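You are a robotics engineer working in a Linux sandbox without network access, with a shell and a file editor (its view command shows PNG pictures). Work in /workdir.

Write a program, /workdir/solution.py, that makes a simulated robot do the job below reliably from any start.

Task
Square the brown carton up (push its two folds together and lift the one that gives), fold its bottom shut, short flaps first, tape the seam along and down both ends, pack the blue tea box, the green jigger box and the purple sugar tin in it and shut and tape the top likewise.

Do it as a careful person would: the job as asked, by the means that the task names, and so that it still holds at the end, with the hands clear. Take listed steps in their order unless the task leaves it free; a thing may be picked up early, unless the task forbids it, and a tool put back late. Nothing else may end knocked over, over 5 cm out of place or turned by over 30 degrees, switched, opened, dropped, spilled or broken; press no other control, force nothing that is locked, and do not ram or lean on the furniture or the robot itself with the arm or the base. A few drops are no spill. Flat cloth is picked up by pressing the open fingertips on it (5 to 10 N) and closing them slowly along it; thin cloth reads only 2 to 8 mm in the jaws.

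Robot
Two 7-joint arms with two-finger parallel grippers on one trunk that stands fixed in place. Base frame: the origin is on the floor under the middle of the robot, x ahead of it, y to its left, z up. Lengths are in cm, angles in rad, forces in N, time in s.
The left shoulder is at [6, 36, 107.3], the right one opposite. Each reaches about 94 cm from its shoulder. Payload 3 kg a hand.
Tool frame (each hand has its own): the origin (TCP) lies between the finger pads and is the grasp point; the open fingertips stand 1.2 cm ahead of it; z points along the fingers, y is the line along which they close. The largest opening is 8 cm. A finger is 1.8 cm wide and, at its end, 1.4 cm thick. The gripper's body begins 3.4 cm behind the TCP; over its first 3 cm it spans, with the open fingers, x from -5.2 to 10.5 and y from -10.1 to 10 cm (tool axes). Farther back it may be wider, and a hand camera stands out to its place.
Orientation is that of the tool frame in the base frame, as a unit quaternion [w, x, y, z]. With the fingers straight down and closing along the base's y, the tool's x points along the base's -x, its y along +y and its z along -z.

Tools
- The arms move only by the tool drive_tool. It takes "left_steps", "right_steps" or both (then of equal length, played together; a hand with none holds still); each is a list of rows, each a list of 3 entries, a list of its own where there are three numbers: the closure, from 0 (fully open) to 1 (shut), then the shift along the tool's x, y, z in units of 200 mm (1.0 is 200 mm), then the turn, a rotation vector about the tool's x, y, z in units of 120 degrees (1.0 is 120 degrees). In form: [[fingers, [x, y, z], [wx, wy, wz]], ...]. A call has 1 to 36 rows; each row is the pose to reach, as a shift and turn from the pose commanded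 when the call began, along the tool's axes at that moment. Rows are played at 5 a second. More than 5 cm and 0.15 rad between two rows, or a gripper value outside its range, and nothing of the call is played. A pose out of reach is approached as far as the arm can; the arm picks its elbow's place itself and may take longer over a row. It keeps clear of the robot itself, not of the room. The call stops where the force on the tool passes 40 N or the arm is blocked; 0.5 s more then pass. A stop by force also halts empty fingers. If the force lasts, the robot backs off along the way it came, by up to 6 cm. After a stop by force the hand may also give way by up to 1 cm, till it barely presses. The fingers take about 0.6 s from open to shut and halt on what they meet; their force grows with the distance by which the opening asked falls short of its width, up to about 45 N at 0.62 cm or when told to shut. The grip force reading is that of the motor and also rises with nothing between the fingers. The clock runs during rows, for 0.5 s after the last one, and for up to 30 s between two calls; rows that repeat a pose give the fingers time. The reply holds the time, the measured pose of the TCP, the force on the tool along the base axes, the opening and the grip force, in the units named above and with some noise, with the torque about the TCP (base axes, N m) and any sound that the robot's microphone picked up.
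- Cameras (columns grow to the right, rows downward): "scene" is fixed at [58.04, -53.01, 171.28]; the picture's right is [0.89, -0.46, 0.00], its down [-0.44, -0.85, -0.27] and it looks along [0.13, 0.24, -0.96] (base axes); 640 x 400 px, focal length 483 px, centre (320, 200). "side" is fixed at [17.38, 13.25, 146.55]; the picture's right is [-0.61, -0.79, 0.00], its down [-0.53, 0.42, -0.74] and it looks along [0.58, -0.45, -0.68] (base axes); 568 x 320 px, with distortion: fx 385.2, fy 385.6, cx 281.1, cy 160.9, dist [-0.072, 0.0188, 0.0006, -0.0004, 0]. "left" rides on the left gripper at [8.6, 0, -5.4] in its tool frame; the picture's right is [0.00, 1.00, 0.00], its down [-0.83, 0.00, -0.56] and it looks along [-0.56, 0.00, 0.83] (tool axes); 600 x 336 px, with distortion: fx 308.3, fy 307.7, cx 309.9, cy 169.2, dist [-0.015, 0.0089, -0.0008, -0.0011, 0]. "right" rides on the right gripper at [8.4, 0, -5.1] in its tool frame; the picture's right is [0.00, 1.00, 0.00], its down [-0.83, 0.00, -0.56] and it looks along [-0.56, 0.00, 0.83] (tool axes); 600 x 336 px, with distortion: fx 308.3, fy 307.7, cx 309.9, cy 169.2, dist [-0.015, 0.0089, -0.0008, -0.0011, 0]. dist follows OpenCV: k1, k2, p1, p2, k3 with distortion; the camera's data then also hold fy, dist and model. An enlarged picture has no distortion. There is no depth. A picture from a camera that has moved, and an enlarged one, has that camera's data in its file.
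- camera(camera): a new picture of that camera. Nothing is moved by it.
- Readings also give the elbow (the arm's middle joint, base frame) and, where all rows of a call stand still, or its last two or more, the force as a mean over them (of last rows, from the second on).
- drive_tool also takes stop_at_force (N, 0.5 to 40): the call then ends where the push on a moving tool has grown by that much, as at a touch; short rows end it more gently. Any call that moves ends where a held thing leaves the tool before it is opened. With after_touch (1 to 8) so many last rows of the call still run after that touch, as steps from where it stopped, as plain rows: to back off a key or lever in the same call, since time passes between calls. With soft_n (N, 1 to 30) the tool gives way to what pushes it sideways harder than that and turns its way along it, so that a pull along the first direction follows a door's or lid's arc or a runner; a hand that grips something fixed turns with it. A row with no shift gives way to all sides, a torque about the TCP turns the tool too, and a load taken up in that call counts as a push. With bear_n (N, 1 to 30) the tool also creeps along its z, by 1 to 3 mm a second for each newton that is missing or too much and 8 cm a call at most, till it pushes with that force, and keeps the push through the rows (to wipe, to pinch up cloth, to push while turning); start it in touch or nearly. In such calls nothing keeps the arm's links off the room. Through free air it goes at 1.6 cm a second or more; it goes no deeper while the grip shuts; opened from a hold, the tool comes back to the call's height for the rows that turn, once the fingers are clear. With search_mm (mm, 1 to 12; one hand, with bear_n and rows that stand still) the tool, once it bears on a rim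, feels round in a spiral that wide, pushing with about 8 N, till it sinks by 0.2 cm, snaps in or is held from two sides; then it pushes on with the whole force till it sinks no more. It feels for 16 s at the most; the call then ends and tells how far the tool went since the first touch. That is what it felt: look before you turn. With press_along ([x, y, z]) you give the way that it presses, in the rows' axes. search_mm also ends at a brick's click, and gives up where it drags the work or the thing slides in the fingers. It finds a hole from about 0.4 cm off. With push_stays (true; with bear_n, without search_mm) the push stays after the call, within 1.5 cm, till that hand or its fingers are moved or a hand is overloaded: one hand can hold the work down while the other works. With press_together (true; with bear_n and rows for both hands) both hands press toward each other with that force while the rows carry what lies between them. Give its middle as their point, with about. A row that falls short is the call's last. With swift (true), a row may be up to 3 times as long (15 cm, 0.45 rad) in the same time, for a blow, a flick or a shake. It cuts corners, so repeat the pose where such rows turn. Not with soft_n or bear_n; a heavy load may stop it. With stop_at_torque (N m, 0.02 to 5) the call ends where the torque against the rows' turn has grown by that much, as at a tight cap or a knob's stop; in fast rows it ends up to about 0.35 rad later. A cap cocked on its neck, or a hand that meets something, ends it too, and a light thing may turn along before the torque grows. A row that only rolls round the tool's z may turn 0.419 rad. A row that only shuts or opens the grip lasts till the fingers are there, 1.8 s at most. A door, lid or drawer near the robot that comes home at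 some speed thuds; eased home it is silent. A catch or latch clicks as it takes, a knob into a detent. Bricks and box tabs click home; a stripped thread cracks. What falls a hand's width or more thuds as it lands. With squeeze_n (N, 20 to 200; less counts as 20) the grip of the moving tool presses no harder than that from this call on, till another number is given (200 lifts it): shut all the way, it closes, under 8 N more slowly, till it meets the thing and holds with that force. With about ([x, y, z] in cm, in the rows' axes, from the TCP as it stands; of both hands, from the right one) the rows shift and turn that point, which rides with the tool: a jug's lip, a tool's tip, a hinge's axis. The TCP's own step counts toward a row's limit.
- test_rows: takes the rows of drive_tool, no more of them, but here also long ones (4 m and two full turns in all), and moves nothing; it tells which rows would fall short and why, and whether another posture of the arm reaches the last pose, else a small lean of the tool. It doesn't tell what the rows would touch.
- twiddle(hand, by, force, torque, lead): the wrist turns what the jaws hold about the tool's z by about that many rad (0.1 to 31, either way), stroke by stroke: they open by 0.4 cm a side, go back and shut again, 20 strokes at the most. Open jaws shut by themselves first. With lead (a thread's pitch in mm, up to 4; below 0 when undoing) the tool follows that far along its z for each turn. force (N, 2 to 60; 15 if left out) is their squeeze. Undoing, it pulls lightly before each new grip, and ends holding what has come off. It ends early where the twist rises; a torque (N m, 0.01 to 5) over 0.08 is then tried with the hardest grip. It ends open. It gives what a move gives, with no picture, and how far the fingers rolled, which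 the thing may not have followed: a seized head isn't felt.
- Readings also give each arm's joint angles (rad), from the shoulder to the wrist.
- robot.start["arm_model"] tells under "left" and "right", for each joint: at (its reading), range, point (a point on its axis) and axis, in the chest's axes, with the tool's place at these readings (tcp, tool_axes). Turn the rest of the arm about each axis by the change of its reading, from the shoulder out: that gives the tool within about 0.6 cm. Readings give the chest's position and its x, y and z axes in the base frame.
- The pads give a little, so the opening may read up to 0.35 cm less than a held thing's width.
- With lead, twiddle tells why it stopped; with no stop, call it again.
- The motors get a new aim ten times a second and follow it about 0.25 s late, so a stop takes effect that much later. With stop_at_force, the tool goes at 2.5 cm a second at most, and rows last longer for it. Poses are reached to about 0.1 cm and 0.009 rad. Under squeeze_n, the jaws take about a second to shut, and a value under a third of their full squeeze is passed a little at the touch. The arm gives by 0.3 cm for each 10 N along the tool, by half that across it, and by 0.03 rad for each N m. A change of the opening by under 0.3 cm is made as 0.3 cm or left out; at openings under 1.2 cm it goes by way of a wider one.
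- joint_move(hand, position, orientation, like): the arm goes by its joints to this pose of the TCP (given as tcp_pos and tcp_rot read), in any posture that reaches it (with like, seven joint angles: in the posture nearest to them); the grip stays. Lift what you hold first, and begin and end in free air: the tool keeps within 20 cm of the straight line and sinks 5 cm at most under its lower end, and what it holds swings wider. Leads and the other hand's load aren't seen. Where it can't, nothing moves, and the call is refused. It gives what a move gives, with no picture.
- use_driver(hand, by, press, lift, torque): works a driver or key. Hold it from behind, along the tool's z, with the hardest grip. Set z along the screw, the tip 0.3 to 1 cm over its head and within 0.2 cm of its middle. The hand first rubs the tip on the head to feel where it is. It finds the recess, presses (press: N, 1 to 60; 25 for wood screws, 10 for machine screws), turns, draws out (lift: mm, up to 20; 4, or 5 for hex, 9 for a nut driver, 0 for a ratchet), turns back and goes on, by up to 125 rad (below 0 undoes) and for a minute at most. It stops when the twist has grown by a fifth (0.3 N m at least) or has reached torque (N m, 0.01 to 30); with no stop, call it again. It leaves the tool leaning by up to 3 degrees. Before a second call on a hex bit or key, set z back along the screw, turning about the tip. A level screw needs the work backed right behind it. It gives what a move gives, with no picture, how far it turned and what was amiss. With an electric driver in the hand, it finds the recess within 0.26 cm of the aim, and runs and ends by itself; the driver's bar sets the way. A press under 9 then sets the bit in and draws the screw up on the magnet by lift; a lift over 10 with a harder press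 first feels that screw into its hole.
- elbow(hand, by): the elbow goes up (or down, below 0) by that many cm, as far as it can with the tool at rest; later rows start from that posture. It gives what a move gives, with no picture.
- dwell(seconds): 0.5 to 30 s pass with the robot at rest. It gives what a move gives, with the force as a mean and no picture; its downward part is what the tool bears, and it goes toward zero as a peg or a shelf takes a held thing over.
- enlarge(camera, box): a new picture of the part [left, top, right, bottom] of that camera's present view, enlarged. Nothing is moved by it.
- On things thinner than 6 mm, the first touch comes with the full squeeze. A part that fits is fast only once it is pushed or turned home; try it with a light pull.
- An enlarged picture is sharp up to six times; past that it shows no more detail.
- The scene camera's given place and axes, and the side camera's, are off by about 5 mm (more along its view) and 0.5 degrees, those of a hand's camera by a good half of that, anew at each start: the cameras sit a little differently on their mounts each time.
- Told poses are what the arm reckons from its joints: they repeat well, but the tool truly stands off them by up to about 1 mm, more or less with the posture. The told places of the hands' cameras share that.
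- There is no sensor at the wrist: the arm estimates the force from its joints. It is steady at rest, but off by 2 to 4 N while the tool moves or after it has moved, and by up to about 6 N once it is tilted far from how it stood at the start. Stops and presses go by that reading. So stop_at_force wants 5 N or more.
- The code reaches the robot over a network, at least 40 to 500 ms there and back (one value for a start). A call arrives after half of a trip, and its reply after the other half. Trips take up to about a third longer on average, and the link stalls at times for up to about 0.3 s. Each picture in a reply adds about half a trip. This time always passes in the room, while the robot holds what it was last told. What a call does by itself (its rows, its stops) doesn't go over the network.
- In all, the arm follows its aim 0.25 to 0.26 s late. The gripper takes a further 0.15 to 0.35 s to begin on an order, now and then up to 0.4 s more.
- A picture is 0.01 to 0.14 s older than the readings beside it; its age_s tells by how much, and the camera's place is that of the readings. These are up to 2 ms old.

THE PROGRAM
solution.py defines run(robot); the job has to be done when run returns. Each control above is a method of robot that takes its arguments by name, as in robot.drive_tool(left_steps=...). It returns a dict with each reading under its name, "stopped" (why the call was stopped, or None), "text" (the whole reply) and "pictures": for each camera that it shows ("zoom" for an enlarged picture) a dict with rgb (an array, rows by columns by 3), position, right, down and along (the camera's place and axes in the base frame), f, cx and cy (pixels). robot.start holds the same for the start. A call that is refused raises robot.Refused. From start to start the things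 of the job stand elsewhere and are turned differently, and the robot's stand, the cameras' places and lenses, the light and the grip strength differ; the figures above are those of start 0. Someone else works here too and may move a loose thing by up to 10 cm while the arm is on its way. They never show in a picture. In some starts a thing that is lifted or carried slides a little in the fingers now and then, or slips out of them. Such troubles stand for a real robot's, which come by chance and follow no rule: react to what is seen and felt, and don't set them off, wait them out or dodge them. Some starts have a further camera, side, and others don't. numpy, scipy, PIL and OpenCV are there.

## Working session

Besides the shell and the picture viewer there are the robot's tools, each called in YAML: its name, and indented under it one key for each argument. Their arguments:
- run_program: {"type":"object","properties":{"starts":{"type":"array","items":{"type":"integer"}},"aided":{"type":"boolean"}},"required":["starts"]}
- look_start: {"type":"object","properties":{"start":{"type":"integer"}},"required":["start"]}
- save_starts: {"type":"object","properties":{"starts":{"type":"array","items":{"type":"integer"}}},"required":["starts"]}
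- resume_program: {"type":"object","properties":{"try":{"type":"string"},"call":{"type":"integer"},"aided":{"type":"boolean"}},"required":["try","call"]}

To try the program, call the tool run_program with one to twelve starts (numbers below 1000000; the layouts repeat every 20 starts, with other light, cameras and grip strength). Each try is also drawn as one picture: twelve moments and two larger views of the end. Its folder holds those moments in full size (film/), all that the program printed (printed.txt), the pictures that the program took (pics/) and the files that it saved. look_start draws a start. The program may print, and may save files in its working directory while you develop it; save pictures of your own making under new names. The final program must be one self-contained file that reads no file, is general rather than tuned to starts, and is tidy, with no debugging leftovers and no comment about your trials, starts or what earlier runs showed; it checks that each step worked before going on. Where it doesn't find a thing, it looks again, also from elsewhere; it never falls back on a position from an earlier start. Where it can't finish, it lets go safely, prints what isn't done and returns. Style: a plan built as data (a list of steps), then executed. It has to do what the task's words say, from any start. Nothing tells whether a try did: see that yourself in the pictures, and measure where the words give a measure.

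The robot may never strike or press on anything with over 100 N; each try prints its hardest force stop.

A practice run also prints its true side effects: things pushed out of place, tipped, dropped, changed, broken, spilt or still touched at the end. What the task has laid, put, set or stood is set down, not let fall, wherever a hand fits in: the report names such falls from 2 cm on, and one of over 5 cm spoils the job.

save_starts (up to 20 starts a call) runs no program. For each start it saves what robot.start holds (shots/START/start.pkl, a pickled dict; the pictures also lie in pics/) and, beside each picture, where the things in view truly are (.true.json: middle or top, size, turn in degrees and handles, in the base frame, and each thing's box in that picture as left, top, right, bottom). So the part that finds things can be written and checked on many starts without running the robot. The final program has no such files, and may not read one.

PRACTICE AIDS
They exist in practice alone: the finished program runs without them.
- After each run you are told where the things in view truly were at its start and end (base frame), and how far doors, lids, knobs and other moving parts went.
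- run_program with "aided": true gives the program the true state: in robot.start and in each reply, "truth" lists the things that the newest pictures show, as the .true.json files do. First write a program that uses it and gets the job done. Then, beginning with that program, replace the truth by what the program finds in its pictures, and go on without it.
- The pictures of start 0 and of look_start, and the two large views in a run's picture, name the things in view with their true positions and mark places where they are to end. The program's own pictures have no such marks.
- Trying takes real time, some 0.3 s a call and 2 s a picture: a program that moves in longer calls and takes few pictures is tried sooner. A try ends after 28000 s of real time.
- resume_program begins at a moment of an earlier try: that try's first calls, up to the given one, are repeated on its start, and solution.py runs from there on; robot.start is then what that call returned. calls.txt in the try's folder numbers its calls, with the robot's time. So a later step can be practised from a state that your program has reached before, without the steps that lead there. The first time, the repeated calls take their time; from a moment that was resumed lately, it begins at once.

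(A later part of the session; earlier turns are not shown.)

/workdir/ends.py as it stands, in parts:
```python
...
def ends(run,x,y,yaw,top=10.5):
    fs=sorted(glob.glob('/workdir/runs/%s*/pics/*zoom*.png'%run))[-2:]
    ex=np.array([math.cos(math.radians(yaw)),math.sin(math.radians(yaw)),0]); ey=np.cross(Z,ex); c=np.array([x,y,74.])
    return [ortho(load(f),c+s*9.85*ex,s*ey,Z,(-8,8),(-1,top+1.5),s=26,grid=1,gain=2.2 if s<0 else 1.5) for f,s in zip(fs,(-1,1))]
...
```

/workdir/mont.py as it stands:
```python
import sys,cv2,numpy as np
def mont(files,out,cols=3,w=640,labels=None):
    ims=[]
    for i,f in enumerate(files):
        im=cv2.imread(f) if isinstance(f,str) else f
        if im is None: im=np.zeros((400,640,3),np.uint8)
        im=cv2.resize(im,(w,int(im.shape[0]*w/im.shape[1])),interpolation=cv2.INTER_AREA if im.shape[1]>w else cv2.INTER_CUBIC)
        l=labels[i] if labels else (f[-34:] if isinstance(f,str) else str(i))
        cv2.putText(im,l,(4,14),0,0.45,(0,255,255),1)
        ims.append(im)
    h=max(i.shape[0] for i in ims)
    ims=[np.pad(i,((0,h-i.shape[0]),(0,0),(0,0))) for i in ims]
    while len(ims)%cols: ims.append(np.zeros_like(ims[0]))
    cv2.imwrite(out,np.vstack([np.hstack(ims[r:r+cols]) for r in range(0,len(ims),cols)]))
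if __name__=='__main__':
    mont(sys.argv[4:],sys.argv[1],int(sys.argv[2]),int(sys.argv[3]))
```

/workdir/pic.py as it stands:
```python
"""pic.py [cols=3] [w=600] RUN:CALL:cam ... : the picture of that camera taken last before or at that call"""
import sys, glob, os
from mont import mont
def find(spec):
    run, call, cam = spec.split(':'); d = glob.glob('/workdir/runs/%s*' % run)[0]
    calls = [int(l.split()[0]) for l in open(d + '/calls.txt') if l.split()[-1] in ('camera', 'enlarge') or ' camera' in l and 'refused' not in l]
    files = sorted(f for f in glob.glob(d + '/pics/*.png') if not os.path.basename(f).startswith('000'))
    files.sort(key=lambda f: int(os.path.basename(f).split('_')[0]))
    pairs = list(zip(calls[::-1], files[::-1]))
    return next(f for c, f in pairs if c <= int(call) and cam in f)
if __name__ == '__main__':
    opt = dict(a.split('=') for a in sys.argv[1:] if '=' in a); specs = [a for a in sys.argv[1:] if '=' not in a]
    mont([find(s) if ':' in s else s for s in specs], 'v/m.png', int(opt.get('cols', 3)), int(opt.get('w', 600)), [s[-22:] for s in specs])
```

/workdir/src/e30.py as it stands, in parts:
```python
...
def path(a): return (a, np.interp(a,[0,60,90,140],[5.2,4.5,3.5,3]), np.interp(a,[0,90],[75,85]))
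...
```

run_program:
  starts: [10,12,13,14,16]
  aided: true

```text
start 10: the program ran to its end; ended at 976 s after 570 calls; force stops 0; side effects: purple sugar tin was let fall 2 cm into its place; picture: runs/069_start10/film.png
truly, at the start (base frame, cm): brown carton middle [75.7, -28.8, 74.2], turned -120.0 degrees; blue tea box middle [60.3, -14.8, 76.1], turned -72.0 degrees; brown carton inside top [71.8, -26.6, 80.8], turned -120.0 degrees; green jigger box middle [61.2, 5.9, 76.1], turned 152.0 degrees; purple sugar tin middle [71.8, 0.6, 76.0], turned -59.0 degrees; brown carton back bottom flap middle [61.9, -36.0, 75.0], turned to 0.0 degrees (shut 90.0, open 0.0); brown carton right bottom flap middle [60.8, -38.8, 74.4], turned to -0.0 degrees (shut 90.0, open 0.0); brown carton back wall middle [69.2, -40.1, 75.0], turned to 178.0 degrees (shut 90.0, open 0.0); brown carton right wall middle [67.7, -42.8, 74.4], turned to 2.0 degrees (shut 90.0, open 0.0); brown carton front bottom flap middle [68.4, -24.7, 74.2], turned to 0.0 degrees (shut 90.0, open 0.0); brown carton left bottom flap middle [70.2, -22.3, 74.8], turned to 0.0 degrees (shut 90.0, open 0.0); brown carton back top flap middle [76.5, -44.3, 75.0], turned to 0.0 degrees (shut 90.0, open 0.0); brown carton right top flap middle [74.7, -46.7, 74.4], turned to -0.0 degrees (shut 90.0, open 0.0); brown carton left wall middle [77.1, -26.2, 74.8], turned to 2.0 degrees (shut 90.0, open 0.0); brown carton front top flap middle [82.9, -33.0, 74.2], turned to 0.0 degrees (shut 90.0, open 0.0); brown carton left top flap middle [84.1, -30.2, 74.8], turned to 0.0 degrees (shut 90.0, open 0.0)
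truly, at the end (base frame, cm): brown carton middle [64.7, -15.6, 79.2], turned 160.0 degrees
truly, parts that move: brown carton back bottom flap turns from 90 (shut) to 0 (open) degrees: 0 at the start, 0 to 90.4 on the way, 90 at the end; brown carton right bottom flap turns from 90 (shut) to 0 (open) degrees: -0 at the start, -0 to 151.8 on the way, 89.7 at the end; brown carton back wall turns from 90 (shut) to 0 (open) degrees: 178 at the start, 45 to 178 on the way, 93 at the end; brown carton right wall turns from 90 (shut) to 0 (open) degrees: 2 at the start, 2 to 135 on the way, 87 at the end; brown carton front bottom flap turns from 90 (shut) to 0 (open) degrees: 0 at the start, 0 to 90.4 on the way, 90 at the end; brown carton left bottom flap turns from 90 (shut) to 0 (open) degrees: 0 at the start, 0 to 148.1 on the way, 89.7 at the end; brown carton back top flap turns from 90 (shut) to 0 (open) degrees: 0 at the start, -127.5 to 90.4 on the way, 90.4 at the end; brown carton right top flap turns from 90 (shut) to 0 (open) degrees: -0 at the start, -104.8 to 139.5 on the way, 90 at the end
ALL DONE t=951
carton 66.56 -9.23 -20.1

start 12: the program ran to its end; ended at 987 s after 566 calls; force stops 0; side effects: none; picture: runs/069_start12/film.png
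truly, at the start (base frame, cm): brown carton middle [69.0, -30.0, 74.2], turned -67.0 degrees; blue tea box middle [68.3, 6.9, 76.1], turned -61.0 degrees; brown carton inside top [64.9, -31.8, 80.8], turned -67.0 degrees; green jigger box middle [66.3, -5.2, 76.1], turned 23.0 degrees; purple sugar tin middle [79.6, -5.4, 76.0], turned -138.0 degrees; brown carton left bottom flap middle [60.5, -30.4, 74.8], turned to 0.0 degrees (shut 90.0, open 0.0); brown carton front bottom flap middle [61.3, -33.3, 74.2], turned to 0.0 degrees (shut 90.0, open 0.0); brown carton left wall middle [67.8, -27.3, 74.8], turned to 2.0 degrees (shut 90.0, open 0.0); brown carton back bottom flap middle [66.4, -45.3, 75.0], turned to 0.0 degrees (shut 90.0, open 0.0); brown carton back wall middle [74.1, -42.0, 75.0], turned to 178.0 degrees (shut 90.0, open 0.0); brown carton left top flap middle [75.2, -24.1, 74.8], turned to 0.0 degrees (shut 90.0, open 0.0); brown carton right wall middle [75.3, -44.8, 74.4], turned to 2.0 degrees (shut 90.0, open 0.0); brown carton front top flap middle [76.7, -26.7, 74.2], turned to 0.0 degrees (shut 90.0, open 0.0); brown carton back top flap middle [81.8, -38.7, 75.0], turned to 0.0 degrees (shut 90.0, open 0.0)
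truly, at the end (base frame, cm): brown carton middle [65.2, -15.5, 79.2], turned 162.0 degrees
truly, parts that move: brown carton left bottom flap turns from 90 (shut) to 0 (open) degrees: 0 at the start, 0 to 150.1 on the way, 89.7 at the end; brown carton front bottom flap turns from 90 (shut) to 0 (open) degrees: 0 at the start, -0.2 to 90.4 on the way, 90 at the end; brown carton left wall turns from 90 (shut) to 0 (open) degrees: 2 at the start, 2 to 135 on the way, 87 at the end; brown carton back bottom flap turns from 90 (shut) to 0 (open) degrees: 0 at the start, 0 to 90.4 on the way, 90 at the end; brown carton back wall turns from 90 (shut) to 0 (open) degrees: 178 at the start, 45 to 178 on the way, 93 at the end; brown carton left top flap turns from 90 (shut) to 0 (open) degrees: 0 at the start, -104.4 to 157.6 on the way, 95.5 at the end; brown carton right wall turns from 90 (shut) to 0 (open) degrees: 2 at the start, 2 to 135 on the way, 87 at the end; brown carton front top flap turns from 90 (shut) to 0 (open) degrees: 0 at the start, -128.7 to 90.5 on the way, 90.3 at the end
ALL DONE t=959
carton 66.95 -8.85 -18.1

start 13: the program ran to its end; ended at 1012 s after 555 calls; force stops 0; side effects: none; picture: runs/069_start13/film.png
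truly, at the start (base frame, cm): brown carton middle [68.8, -19.4, 74.2], turned -73.0 degrees; blue tea box middle [85.7, -0.5, 76.1], turned 37.0 degrees; brown carton inside top [64.5, -20.7, 80.8], turned -73.0 degrees; green jigger box middle [73.2, 10.2, 76.1], turned -4.0 degrees; purple sugar tin middle [87.5, 18.5, 76.0], turned -33.0 degrees; brown carton left bottom flap middle [60.2, -18.8, 74.8], turned to 0.0 degrees (shut 90.0, open 0.0); brown carton front bottom flap middle [60.7, -21.8, 74.2], turned to 0.0 degrees (shut 90.0, open 0.0); brown carton back bottom flap middle [64.5, -34.2, 75.0], turned to 0.0 degrees (shut 90.0, open 0.0); brown carton left wall middle [67.9, -16.5, 74.8], turned to 2.0 degrees (shut 90.0, open 0.0); brown carton back wall middle [72.5, -31.8, 75.0], turned to 178.0 degrees (shut 90.0, open 0.0); brown carton left top flap middle [75.5, -14.2, 74.8], turned to 0.0 degrees (shut 90.0, open 0.0); brown carton front top flap middle [76.8, -16.9, 74.2], turned to 0.0 degrees (shut 90.0, open 0.0); brown carton back top flap middle [80.6, -29.4, 75.0], turned to 0.0 degrees (shut 90.0, open 0.0)
truly, at the end (base frame, cm): brown carton middle [64.6, -15.4, 79.2], turned 161.0 degrees
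truly, parts that move: brown carton left bottom flap turns from 90 (shut) to 0 (open) degrees: 0 at the start, 0 to 148.6 on the way, 89.7 at the end; brown carton front bottom flap turns from 90 (shut) to 0 (open) degrees: 0 at the start, -0.2 to 90.4 on the way, 90 at the end; brown carton back bottom flap turns from 90 (shut) to 0 (open) degrees: 0 at the start, 0 to 90.4 on the way, 90 at the end; brown carton left wall turns from 90 (shut) to 0 (open) degrees: 2 at the start, 2 to 135 on the way, 87 at the end; brown carton back wall turns from 90 (shut) to 0 (open) degrees: 178 at the start, 45 to 178 on the way, 93 at the end; brown carton left top flap turns from 90 (shut) to 0 (open) degrees: 0 at the start, -107.1 to 158.2 on the way, 95.8 at the end; brown carton front top flap turns from 90 (shut) to 0 (open) degrees: 0 at the start, -131.3 to 90.5 on the way, 90.3 at the end; brown carton back top flap turns from 90 (shut) to 0 (open) degrees: 0 at the start, -126.9 to 90.4 on the way, 90.4 at the end
ALL DONE t=983
carton 65.76 -9.2 -19.2

start 14: the program ran to its end; ended at 891 s after 562 calls; force stops 0; side effects: purple sugar tin was let fall 2 cm into its place; picture: runs/069_start14/film.png
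truly, at the start (base frame, cm): brown carton middle [71.0, -32.0, 74.2], turned -111.0 degrees; blue tea box middle [80.7, -2.6, 76.1], turned 165.0 degrees; brown carton inside top [66.8, -30.3, 80.8], turned -111.0 degrees; green jigger box middle [66.5, -1.2, 76.1], turned 180.0 degrees; purple sugar tin middle [68.0, -11.1, 76.0], turned -33.0 degrees; brown carton back bottom flap middle [58.4, -41.0, 75.0], turned to 0.0 degrees (shut 90.0, open 0.0); brown carton front bottom flap middle [63.2, -28.9, 74.2], turned to 0.0 degrees (shut 90.0, open 0.0); brown carton left bottom flap middle [64.6, -26.2, 74.8], turned to 0.0 degrees (shut 90.0, open 0.0); brown carton back wall middle [66.2, -44.0, 75.0], turned to 178.0 degrees (shut 90.0, open 0.0); brown carton left wall middle [72.1, -29.1, 74.8], turned to 2.0 degrees (shut 90.0, open 0.0); brown carton back top flap middle [74.0, -47.1, 75.0], turned to 0.0 degrees (shut 90.0, open 0.0); brown carton front top flap middle [78.8, -35.0, 74.2], turned to 0.0 degrees (shut 90.0, open 0.0); brown carton left top flap middle [79.5, -32.1, 74.8], turned to 0.0 degrees (shut 90.0, open 0.0)
truly, at the end (base frame, cm): brown carton middle [64.7, -15.0, 79.2], turned 161.0 degrees
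truly, parts that move: brown carton back bottom flap turns from 90 (shut) to 0 (open) degrees: 0 at the start, 0 to 90.4 on the way, 90 at the end; brown carton front bottom flap turns from 90 (shut) to 0 (open) degrees: 0 at the start, -0.2 to 90.4 on the way, 90 at the end; brown carton left bottom flap turns from 90 (shut) to 0 (open) degrees: 0 at the start, 0 to 150.4 on the way, 89.7 at the end; brown carton back wall turns from 90 (shut) to 0 (open) degrees: 178 at the start, 45 to 178 on the way, 92.9 at the end; brown carton left wall turns from 90 (shut) to 0 (open) degrees: 2 at the start, 2 to 135 on the way, 87.1 at the end; brown carton back top flap turns from 90 (shut) to 0 (open) degrees: 0 at the start, -125.7 to 90.4 on the way, 90.4 at the end; brown carton front top flap turns from 90 (shut) to 0 (open) degrees: 0 at the start, -129.3 to 90.4 on the way, 90.3 at the end; brown carton left top flap turns from 90 (shut) to 0 (open) degrees: 0 at the start, -103.3 to 152.1 on the way, 92 at the end
ALL DONE t=865
carton 66.42 -8.6 -17.9

start 16: the program ran to its end; ended at 868 s after 553 calls; force stops 0; side effects: purple sugar tin was let fall 2 cm into its place; picture: runs/069_start16/film.png
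truly, at the start (base frame, cm): brown carton middle [73.8, -15.9, 74.2], turned -82.0 degrees; blue tea box middle [63.9, 11.6, 76.1], turned 11.0 degrees; brown carton inside top [69.4, -16.5, 80.8], turned -82.0 degrees; green jigger box middle [75.2, 1.6, 76.1], turned -7.0 degrees; purple sugar tin middle [74.8, 11.9, 76.0], turned -37.0 degrees; brown carton back bottom flap middle [67.3, -29.9, 75.0], turned to 0.0 degrees (shut 90.0, open 0.0); brown carton right bottom flap middle [68.1, -32.8, 74.4], turned to -0.0 degrees (shut 90.0, open 0.0); brown carton front bottom flap middle [65.5, -17.0, 74.2], turned to 0.0 degrees (shut 90.0, open 0.0); brown carton left bottom flap middle [65.4, -14.0, 74.8], turned to 0.0 degrees (shut 90.0, open 0.0); brown carton back wall middle [75.6, -28.7, 75.0], turned to 178.0 degrees (shut 90.0, open 0.0); brown carton right wall middle [76.0, -31.8, 74.4], turned to 2.0 degrees (shut 90.0, open 0.0); brown carton left wall middle [73.3, -12.9, 74.8], turned to 2.0 degrees (shut 90.0, open 0.0)
truly, at the end (base frame, cm): brown carton middle [64.3, -15.9, 79.2], turned 161.0 degrees
truly, parts that move: brown carton back bottom flap turns from 90 (shut) to 0 (open) degrees: 0 at the start, 0 to 90.4 on the way, 90 at the end; brown carton right bottom flap turns from 90 (shut) to 0 (open) degrees: -0 at the start, -0 to 150.6 on the way, 89.7 at the end; brown carton front bottom flap turns from 90 (shut) to 0 (open) degrees: 0 at the start, -0.3 to 90.4 on the way, 90 at the end; brown carton left bottom flap turns from 90 (shut) to 0 (open) degrees: 0 at the start, 0 to 149.2 on the way, 89.7 at the end; brown carton back wall turns from 90 (shut) to 0 (open) degrees: 178 at the start, 45 to 178 on the way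, 93 at the end; brown carton right wall turns from 90 (shut) to 0 (open) degrees: 2 at the start, 2 to 135 on the way, 87 at the end; brown carton left wall turns from 90 (shut) to 0 (open) degrees: 2 at the start, 2 to 135 on the way, 87 at the end; brown carton left top flap turns from 90 (shut) to 0 (open) degrees: 0 at the start, -105.2 to 151.1 on the way, 91.4 at the end
ALL DONE t=841
carton 65.78 -9.64 -19.5
```

```bash
cd /workdir && cat ends.py && for k in 10 12 13 14 16; do echo == $k; grep -c TROUBLE runs/069_start$k/sight.txt; cat runs/069_start$k/printed.txt | tail -3; ls runs/069_start$k/pics | grep zoom; done
```

```text
"""ends.py RUN x y yaw : the two end walls seen square on"""
from tools import *
def ends(run,x,y,yaw,top=10.5):
    fs=sorted(glob.glob('/workdir/runs/%s*/pics/*zoom*.png'%run))[-2:]
    ex=np.array([math.cos(math.radians(yaw)),math.sin(math.radians(yaw)),0]); ey=np.cross(Z,ex); c=np.array([x,y,74.])
    return [ortho(load(f),c+s*9.85*ex,s*ey,Z,(-8,8),(-1,top+1.5),s=26,grid=1,gain=2.2 if s<0 else 1.5) for f,s in zip(fs,(-1,1))]
if __name__=='__main__':
    a=sys.argv[1:]; ims=[]
    for i in range(0,len(a),4): ims+=ends(a[i],*map(float,a[i+1:i+4]))
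    cv2.imwrite('v/m.png',np.hstack(ims))
== 10
0
ALL DONE t=951
carton 66.56 -9.23 -20.1
598_zoom.json
598_zoom.png
604_zoom.json
604_zoom.png
== 12
0
ALL DONE t=959
carton 66.95 -8.85 -18.1
595_zoom.json
595_zoom.png
600_zoom.json
600_zoom.png
== 13
0
ALL DONE t=983
carton 65.76 -9.2 -19.2
584_zoom.json
584_zoom.png
589_zoom.json
589_zoom.png
== 14
0
ALL DONE t=865
carton 66.42 -8.6 -17.9
589_zoom.json
589_zoom.png
595_zoom.json
595_zoom.png
== 16
0
ALL DONE t=841
carton 65.78 -9.64 -19.5
583_zoom.json
583_zoom.png
589_zoom.json
589_zoom.png
```

View /workdir/runs/069_start12/film.png

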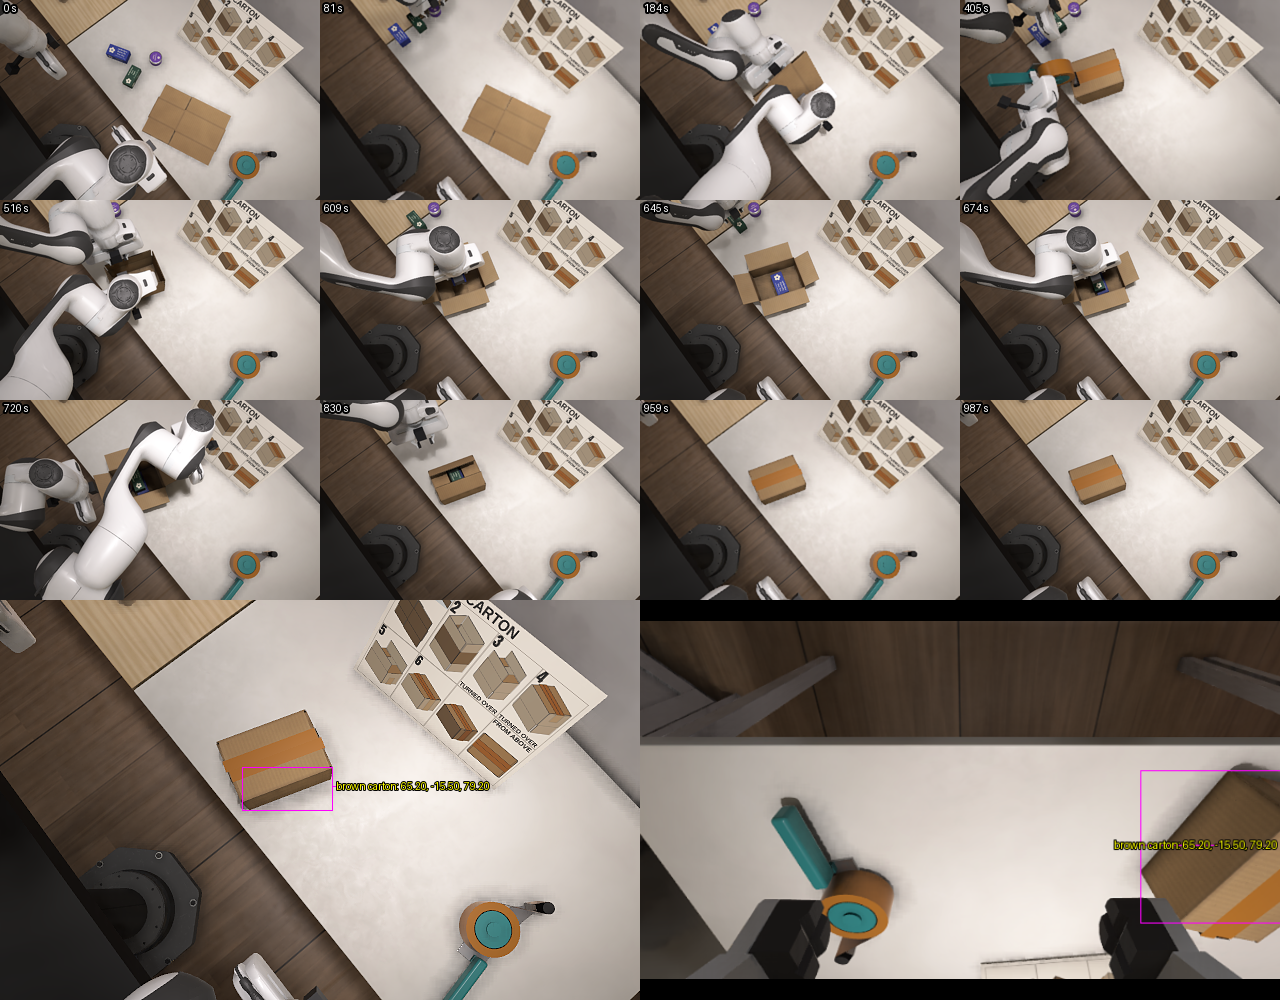

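```bash
cd /workdir && cat > legs.py <<'E'
"""legs.py RUNPREFIX : end walls of all starts of that run"""
from ends import *
from mont import mont
ims, names = [], []
for pre in sys.argv[1:]:
  for d in sorted(glob.glob('/workdir/runs/%s*' % pre)):
    l = [l for l in open(d + '/printed.txt') if l.startswith('carton ')]
    if not l: continue
    ims += ends(os.path.basename(d), *map(float, l[-1].split()[1:])); names += [d[-7:] + ' near', d[-7:] + ' far']
mont(ims, 'v/m.png', 4, 416, names)
E
sed -i '2i import os' legs.py; python3 legs.py 069
```

```text
(no output)
```

View /workdir/v/m.png

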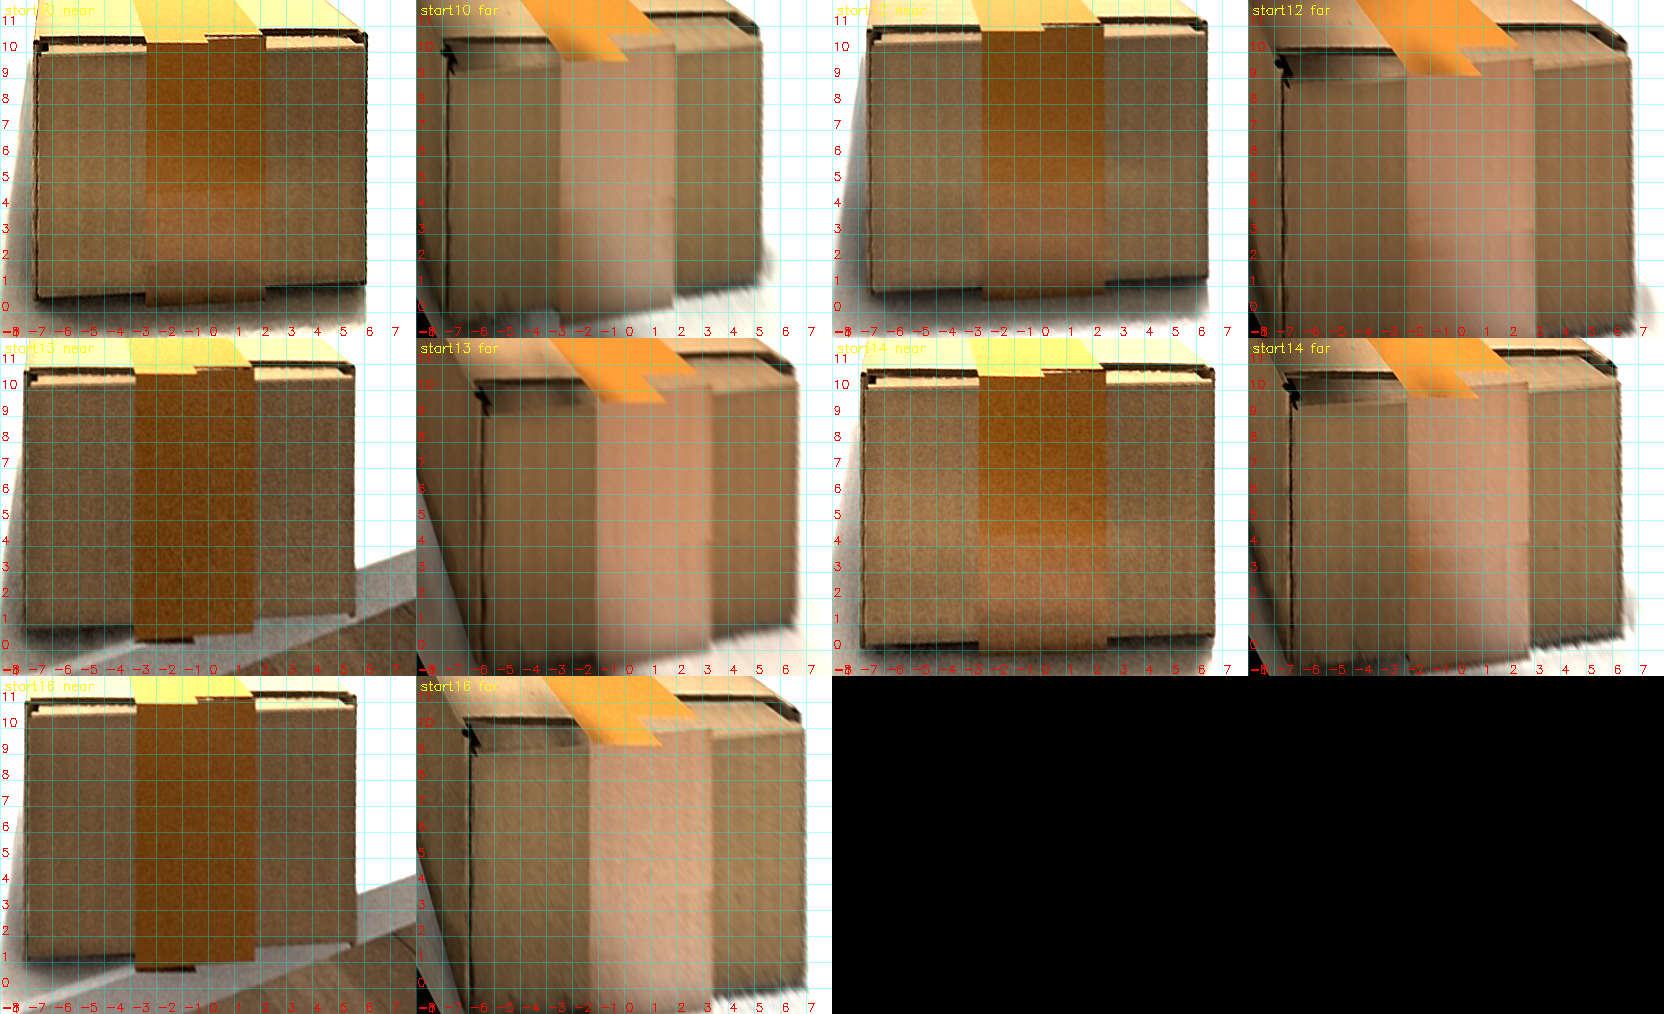

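```bash
cd /workdir && grep -n "gun\|TROUBLE" runs/068_start8/sight.txt | head -20; echo; grep -n "gun\|TROUBLE" runs/068_start6/sight.txt | head -24; python3 pic.py 068_start8:255:scene 068_start8:255:right 068_start8:262:right 068_start6:260:scene 068_start6:260:right 068_start6:280:right cols=3 w=620
```

```text
9:  TROUBLE 18 Trouble('a move was stopped: stopped in row 7 (left hand): the held thing left the tool; the commanded pose is now the measured one') ['make_room', 'set_down', 'hover', 'travel', 'play', 'need']
51:  #239 gun  (74.95, -65.11, 10.0 deg) [0.48 1.11 0.80 1.03]    0.4s
52:  #245 gun  (74.88, -65.09, 9.8 deg) [0.89 1.09 0.89 1.02] err -0.1 +0.0 -0 reck -0.1 -0.0 +0  0.8s
53:  TROUBLE 249 Trouble('a move was stopped: stopped in row 28 (right hand): the held thing left the tool; the commanded pose is now the measured one') ['tape_seam', 'take_gun', 'play', 'need']
54:  #255 gun  None [0.14 0.98 -1.00 1.06] true (71.60, -51.70, -130.0 deg) reck +3.3 -13.4 -40  0.6s
55:  #260 gun  None [-0.66 1.08 -0.04 1.01] true (71.90, -51.90, -130.0 deg) reck +3.0 -13.2 -40  0.5s
56:  #266 gun  None [0.08 1.00 -0.57 1.00] true (72.00, -51.90, -131.0 deg) reck +2.9 -13.2 -39  0.5s
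57:  #273 gun  None [0.31 0.96 -1.00 1.12] true (72.30, -52.00, -131.0 deg) reck +2.6 -13.1 -39  0.5s
58:  #278 gun  None [0.15 0.94 -1.00 1.06] true (72.50, -52.10, -131.0 deg) reck +2.4 -13.0 -39  0.5s
59:  #285 gun  None [0.05 1.00 -0.56 0.98] true (72.70, -52.10, -132.0 deg) reck +2.2 -13.0 -38  0.6s
60:  #291 gun  None [-0.66 1.07 0.01 0.99] true (72.90, -52.20, -132.0 deg) reck +2.0 -12.9 -38  0.6s
61:  #298 gun  None [-0.14 1.02 0.04 0.97] true (73.10, -52.40, -132.0 deg) reck +1.8 -12.7 -38  0.6s
62:  TROUBLE 298 Trouble('the tape gun is not to be seen') ['tape_seam', 'take_gun', 'search', 'need']
63:  #304 gun  None [0.29 0.92 -1.00 1.05] true (73.30, -52.40, -133.0 deg) reck +1.6 -12.7 -37  0.5s
64:  #309 gun  None [-0.66 1.08 0.00 0.99] true (73.40, -52.40, -133.0 deg) reck +1.5 -12.7 -37  0.5s
65:  #315 gun  None [0.05 0.97 -0.56 0.97]    0.5s
66:  #322 gun  None [-0.59 1.07 0.09 1.00] true (73.90, -52.60, -133.0 deg) reck +1.0 -12.5 -37  0.6s
67:  #327 gun  None [0.28 0.93 -1.00 1.05] true (74.10, -52.80, -134.0 deg) reck +0.8 -12.3 -36  0.5s
68:  #334 gun  None [-0.02 0.99 -0.56 0.95] true (74.30, -52.80, -134.0 deg) reck +0.6 -12.3 -36  0.6s
69:  #339 gun  None [-0.66 1.07 0.01 1.00] true (74.40, -52.90, -134.0 deg) reck +0.5 -12.2 -36  0.6s

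46:  #201 gun  (79.86, -59.84, 10.8 deg) [0.38 1.08 0.66 1.10] err -0.1 +0.3 +1   0.4s
47:  #207 gun  (79.66, -59.97, 10.0 deg) [0.87 1.08 0.88 1.11] err -0.3 +0.1 +0 reck -0.1 +0.3 +1  0.8s
49:  TROUBLE 242 Trouble('a move was stopped: stopped in row 25 (right hand): the held thing left the tool; the commanded pose is now the measured one') ['tape_seam', 'lay_gun_down', 'play', 'need']
53:8 put the tape gun back (call 256, t=455)
54:  #260 gun  None [0.91 0.98 -1.00 1.15] true (70.90, -45.70, -142.0 deg) reck +8.8 -14.3 -28  0.6s
55:  #264 gun  None [0.91 0.98 -1.00 1.15] true (70.90, -45.70, -142.0 deg) reck +8.8 -14.3 -28  0.7s
56:  #269 gun  None [0.82 0.97 -1.00 1.14] true (70.90, -45.70, -142.0 deg) reck +8.8 -14.3 -28  0.8s
57:  #275 gun  None [0.53 0.97 -1.00 1.11] true (70.90, -45.70, -142.0 deg) reck +8.8 -14.3 -28  0.7s
58:  #280 gun  None [0.44 1.00 -1.00 1.11] true (70.90, -45.70, -142.0 deg) reck +8.8 -14.3 -28  0.6s
59:  #286 gun  None [0.94 0.96 -1.00 1.06] true (70.90, -45.70, -142.0 deg) reck +8.8 -14.3 -28  0.7s
60:  #291 gun  None [0.89 0.99 -1.00 1.06] true (70.90, -45.70, -142.0 deg) reck +8.8 -14.3 -28  0.8s
61:  #297 gun  None [0.86 1.02 -1.00 1.10] true (70.90, -45.70, -142.0 deg) reck +8.8 -14.3 -28  0.7s
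62:  TROUBLE 297 Trouble('the tape gun is not to be seen') ['put_gun_back', 'search', 'need']
63:  #302 gun  None [0.92 0.97 -1.00 1.14] true (70.90, -45.70, -142.0 deg) reck +8.8 -14.3 -28  0.6s
64:  #306 gun  None [0.92 0.98 -1.00 1.14] true (70.90, -45.70, -142.0 deg) reck +8.8 -14.3 -28  0.6s
65:  #311 gun  None [0.81 0.96 -1.00 1.13] true (70.90, -45.70, -142.0 deg) reck +8.8 -14.3 -28  0.8s
66:  #317 gun  None [0.56 0.96 -1.00 1.12] true (70.90, -45.70, -142.0 deg) reck +8.8 -14.3 -28  0.7s
67:  #322 gun  None [0.43 1.00 -1.00 1.09] true (70.90, -45.70, -142.0 deg) reck +8.8 -14.3 -28  0.7s
68:  #328 gun  None [0.93 0.96 -1.00 1.06] true (70.90, -45.70, -142.0 deg) reck +8.8 -14.3 -28  0.7s
69:  #333 gun  None [0.90 0.97 -1.00 1.06] true (70.90, -45.70, -142.0 deg) reck +8.8 -14.3 -28  0.7s
70:  #339 gun  None [0.87 1.02 -1.00 1.11] true (70.90, -45.70, -142.0 deg) reck +8.8 -14.3 -28  0.6s
71:  TROUBLE 339 Trouble('the tape gun is not to be seen') ['put_gun_back', 'search', 'need']
72:  #344 gun  None [0.92 0.97 -1.00 1.11] true (70.90, -45.70, -142.0 deg) reck +8.8 -14.3 -28  0.6s
73:  #348 gun  None [0.92 0.97 -1.00 1.11] true (70.90, -45.70, -142.0 deg) reck +8.8 -14.3 -28  0.6s
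```

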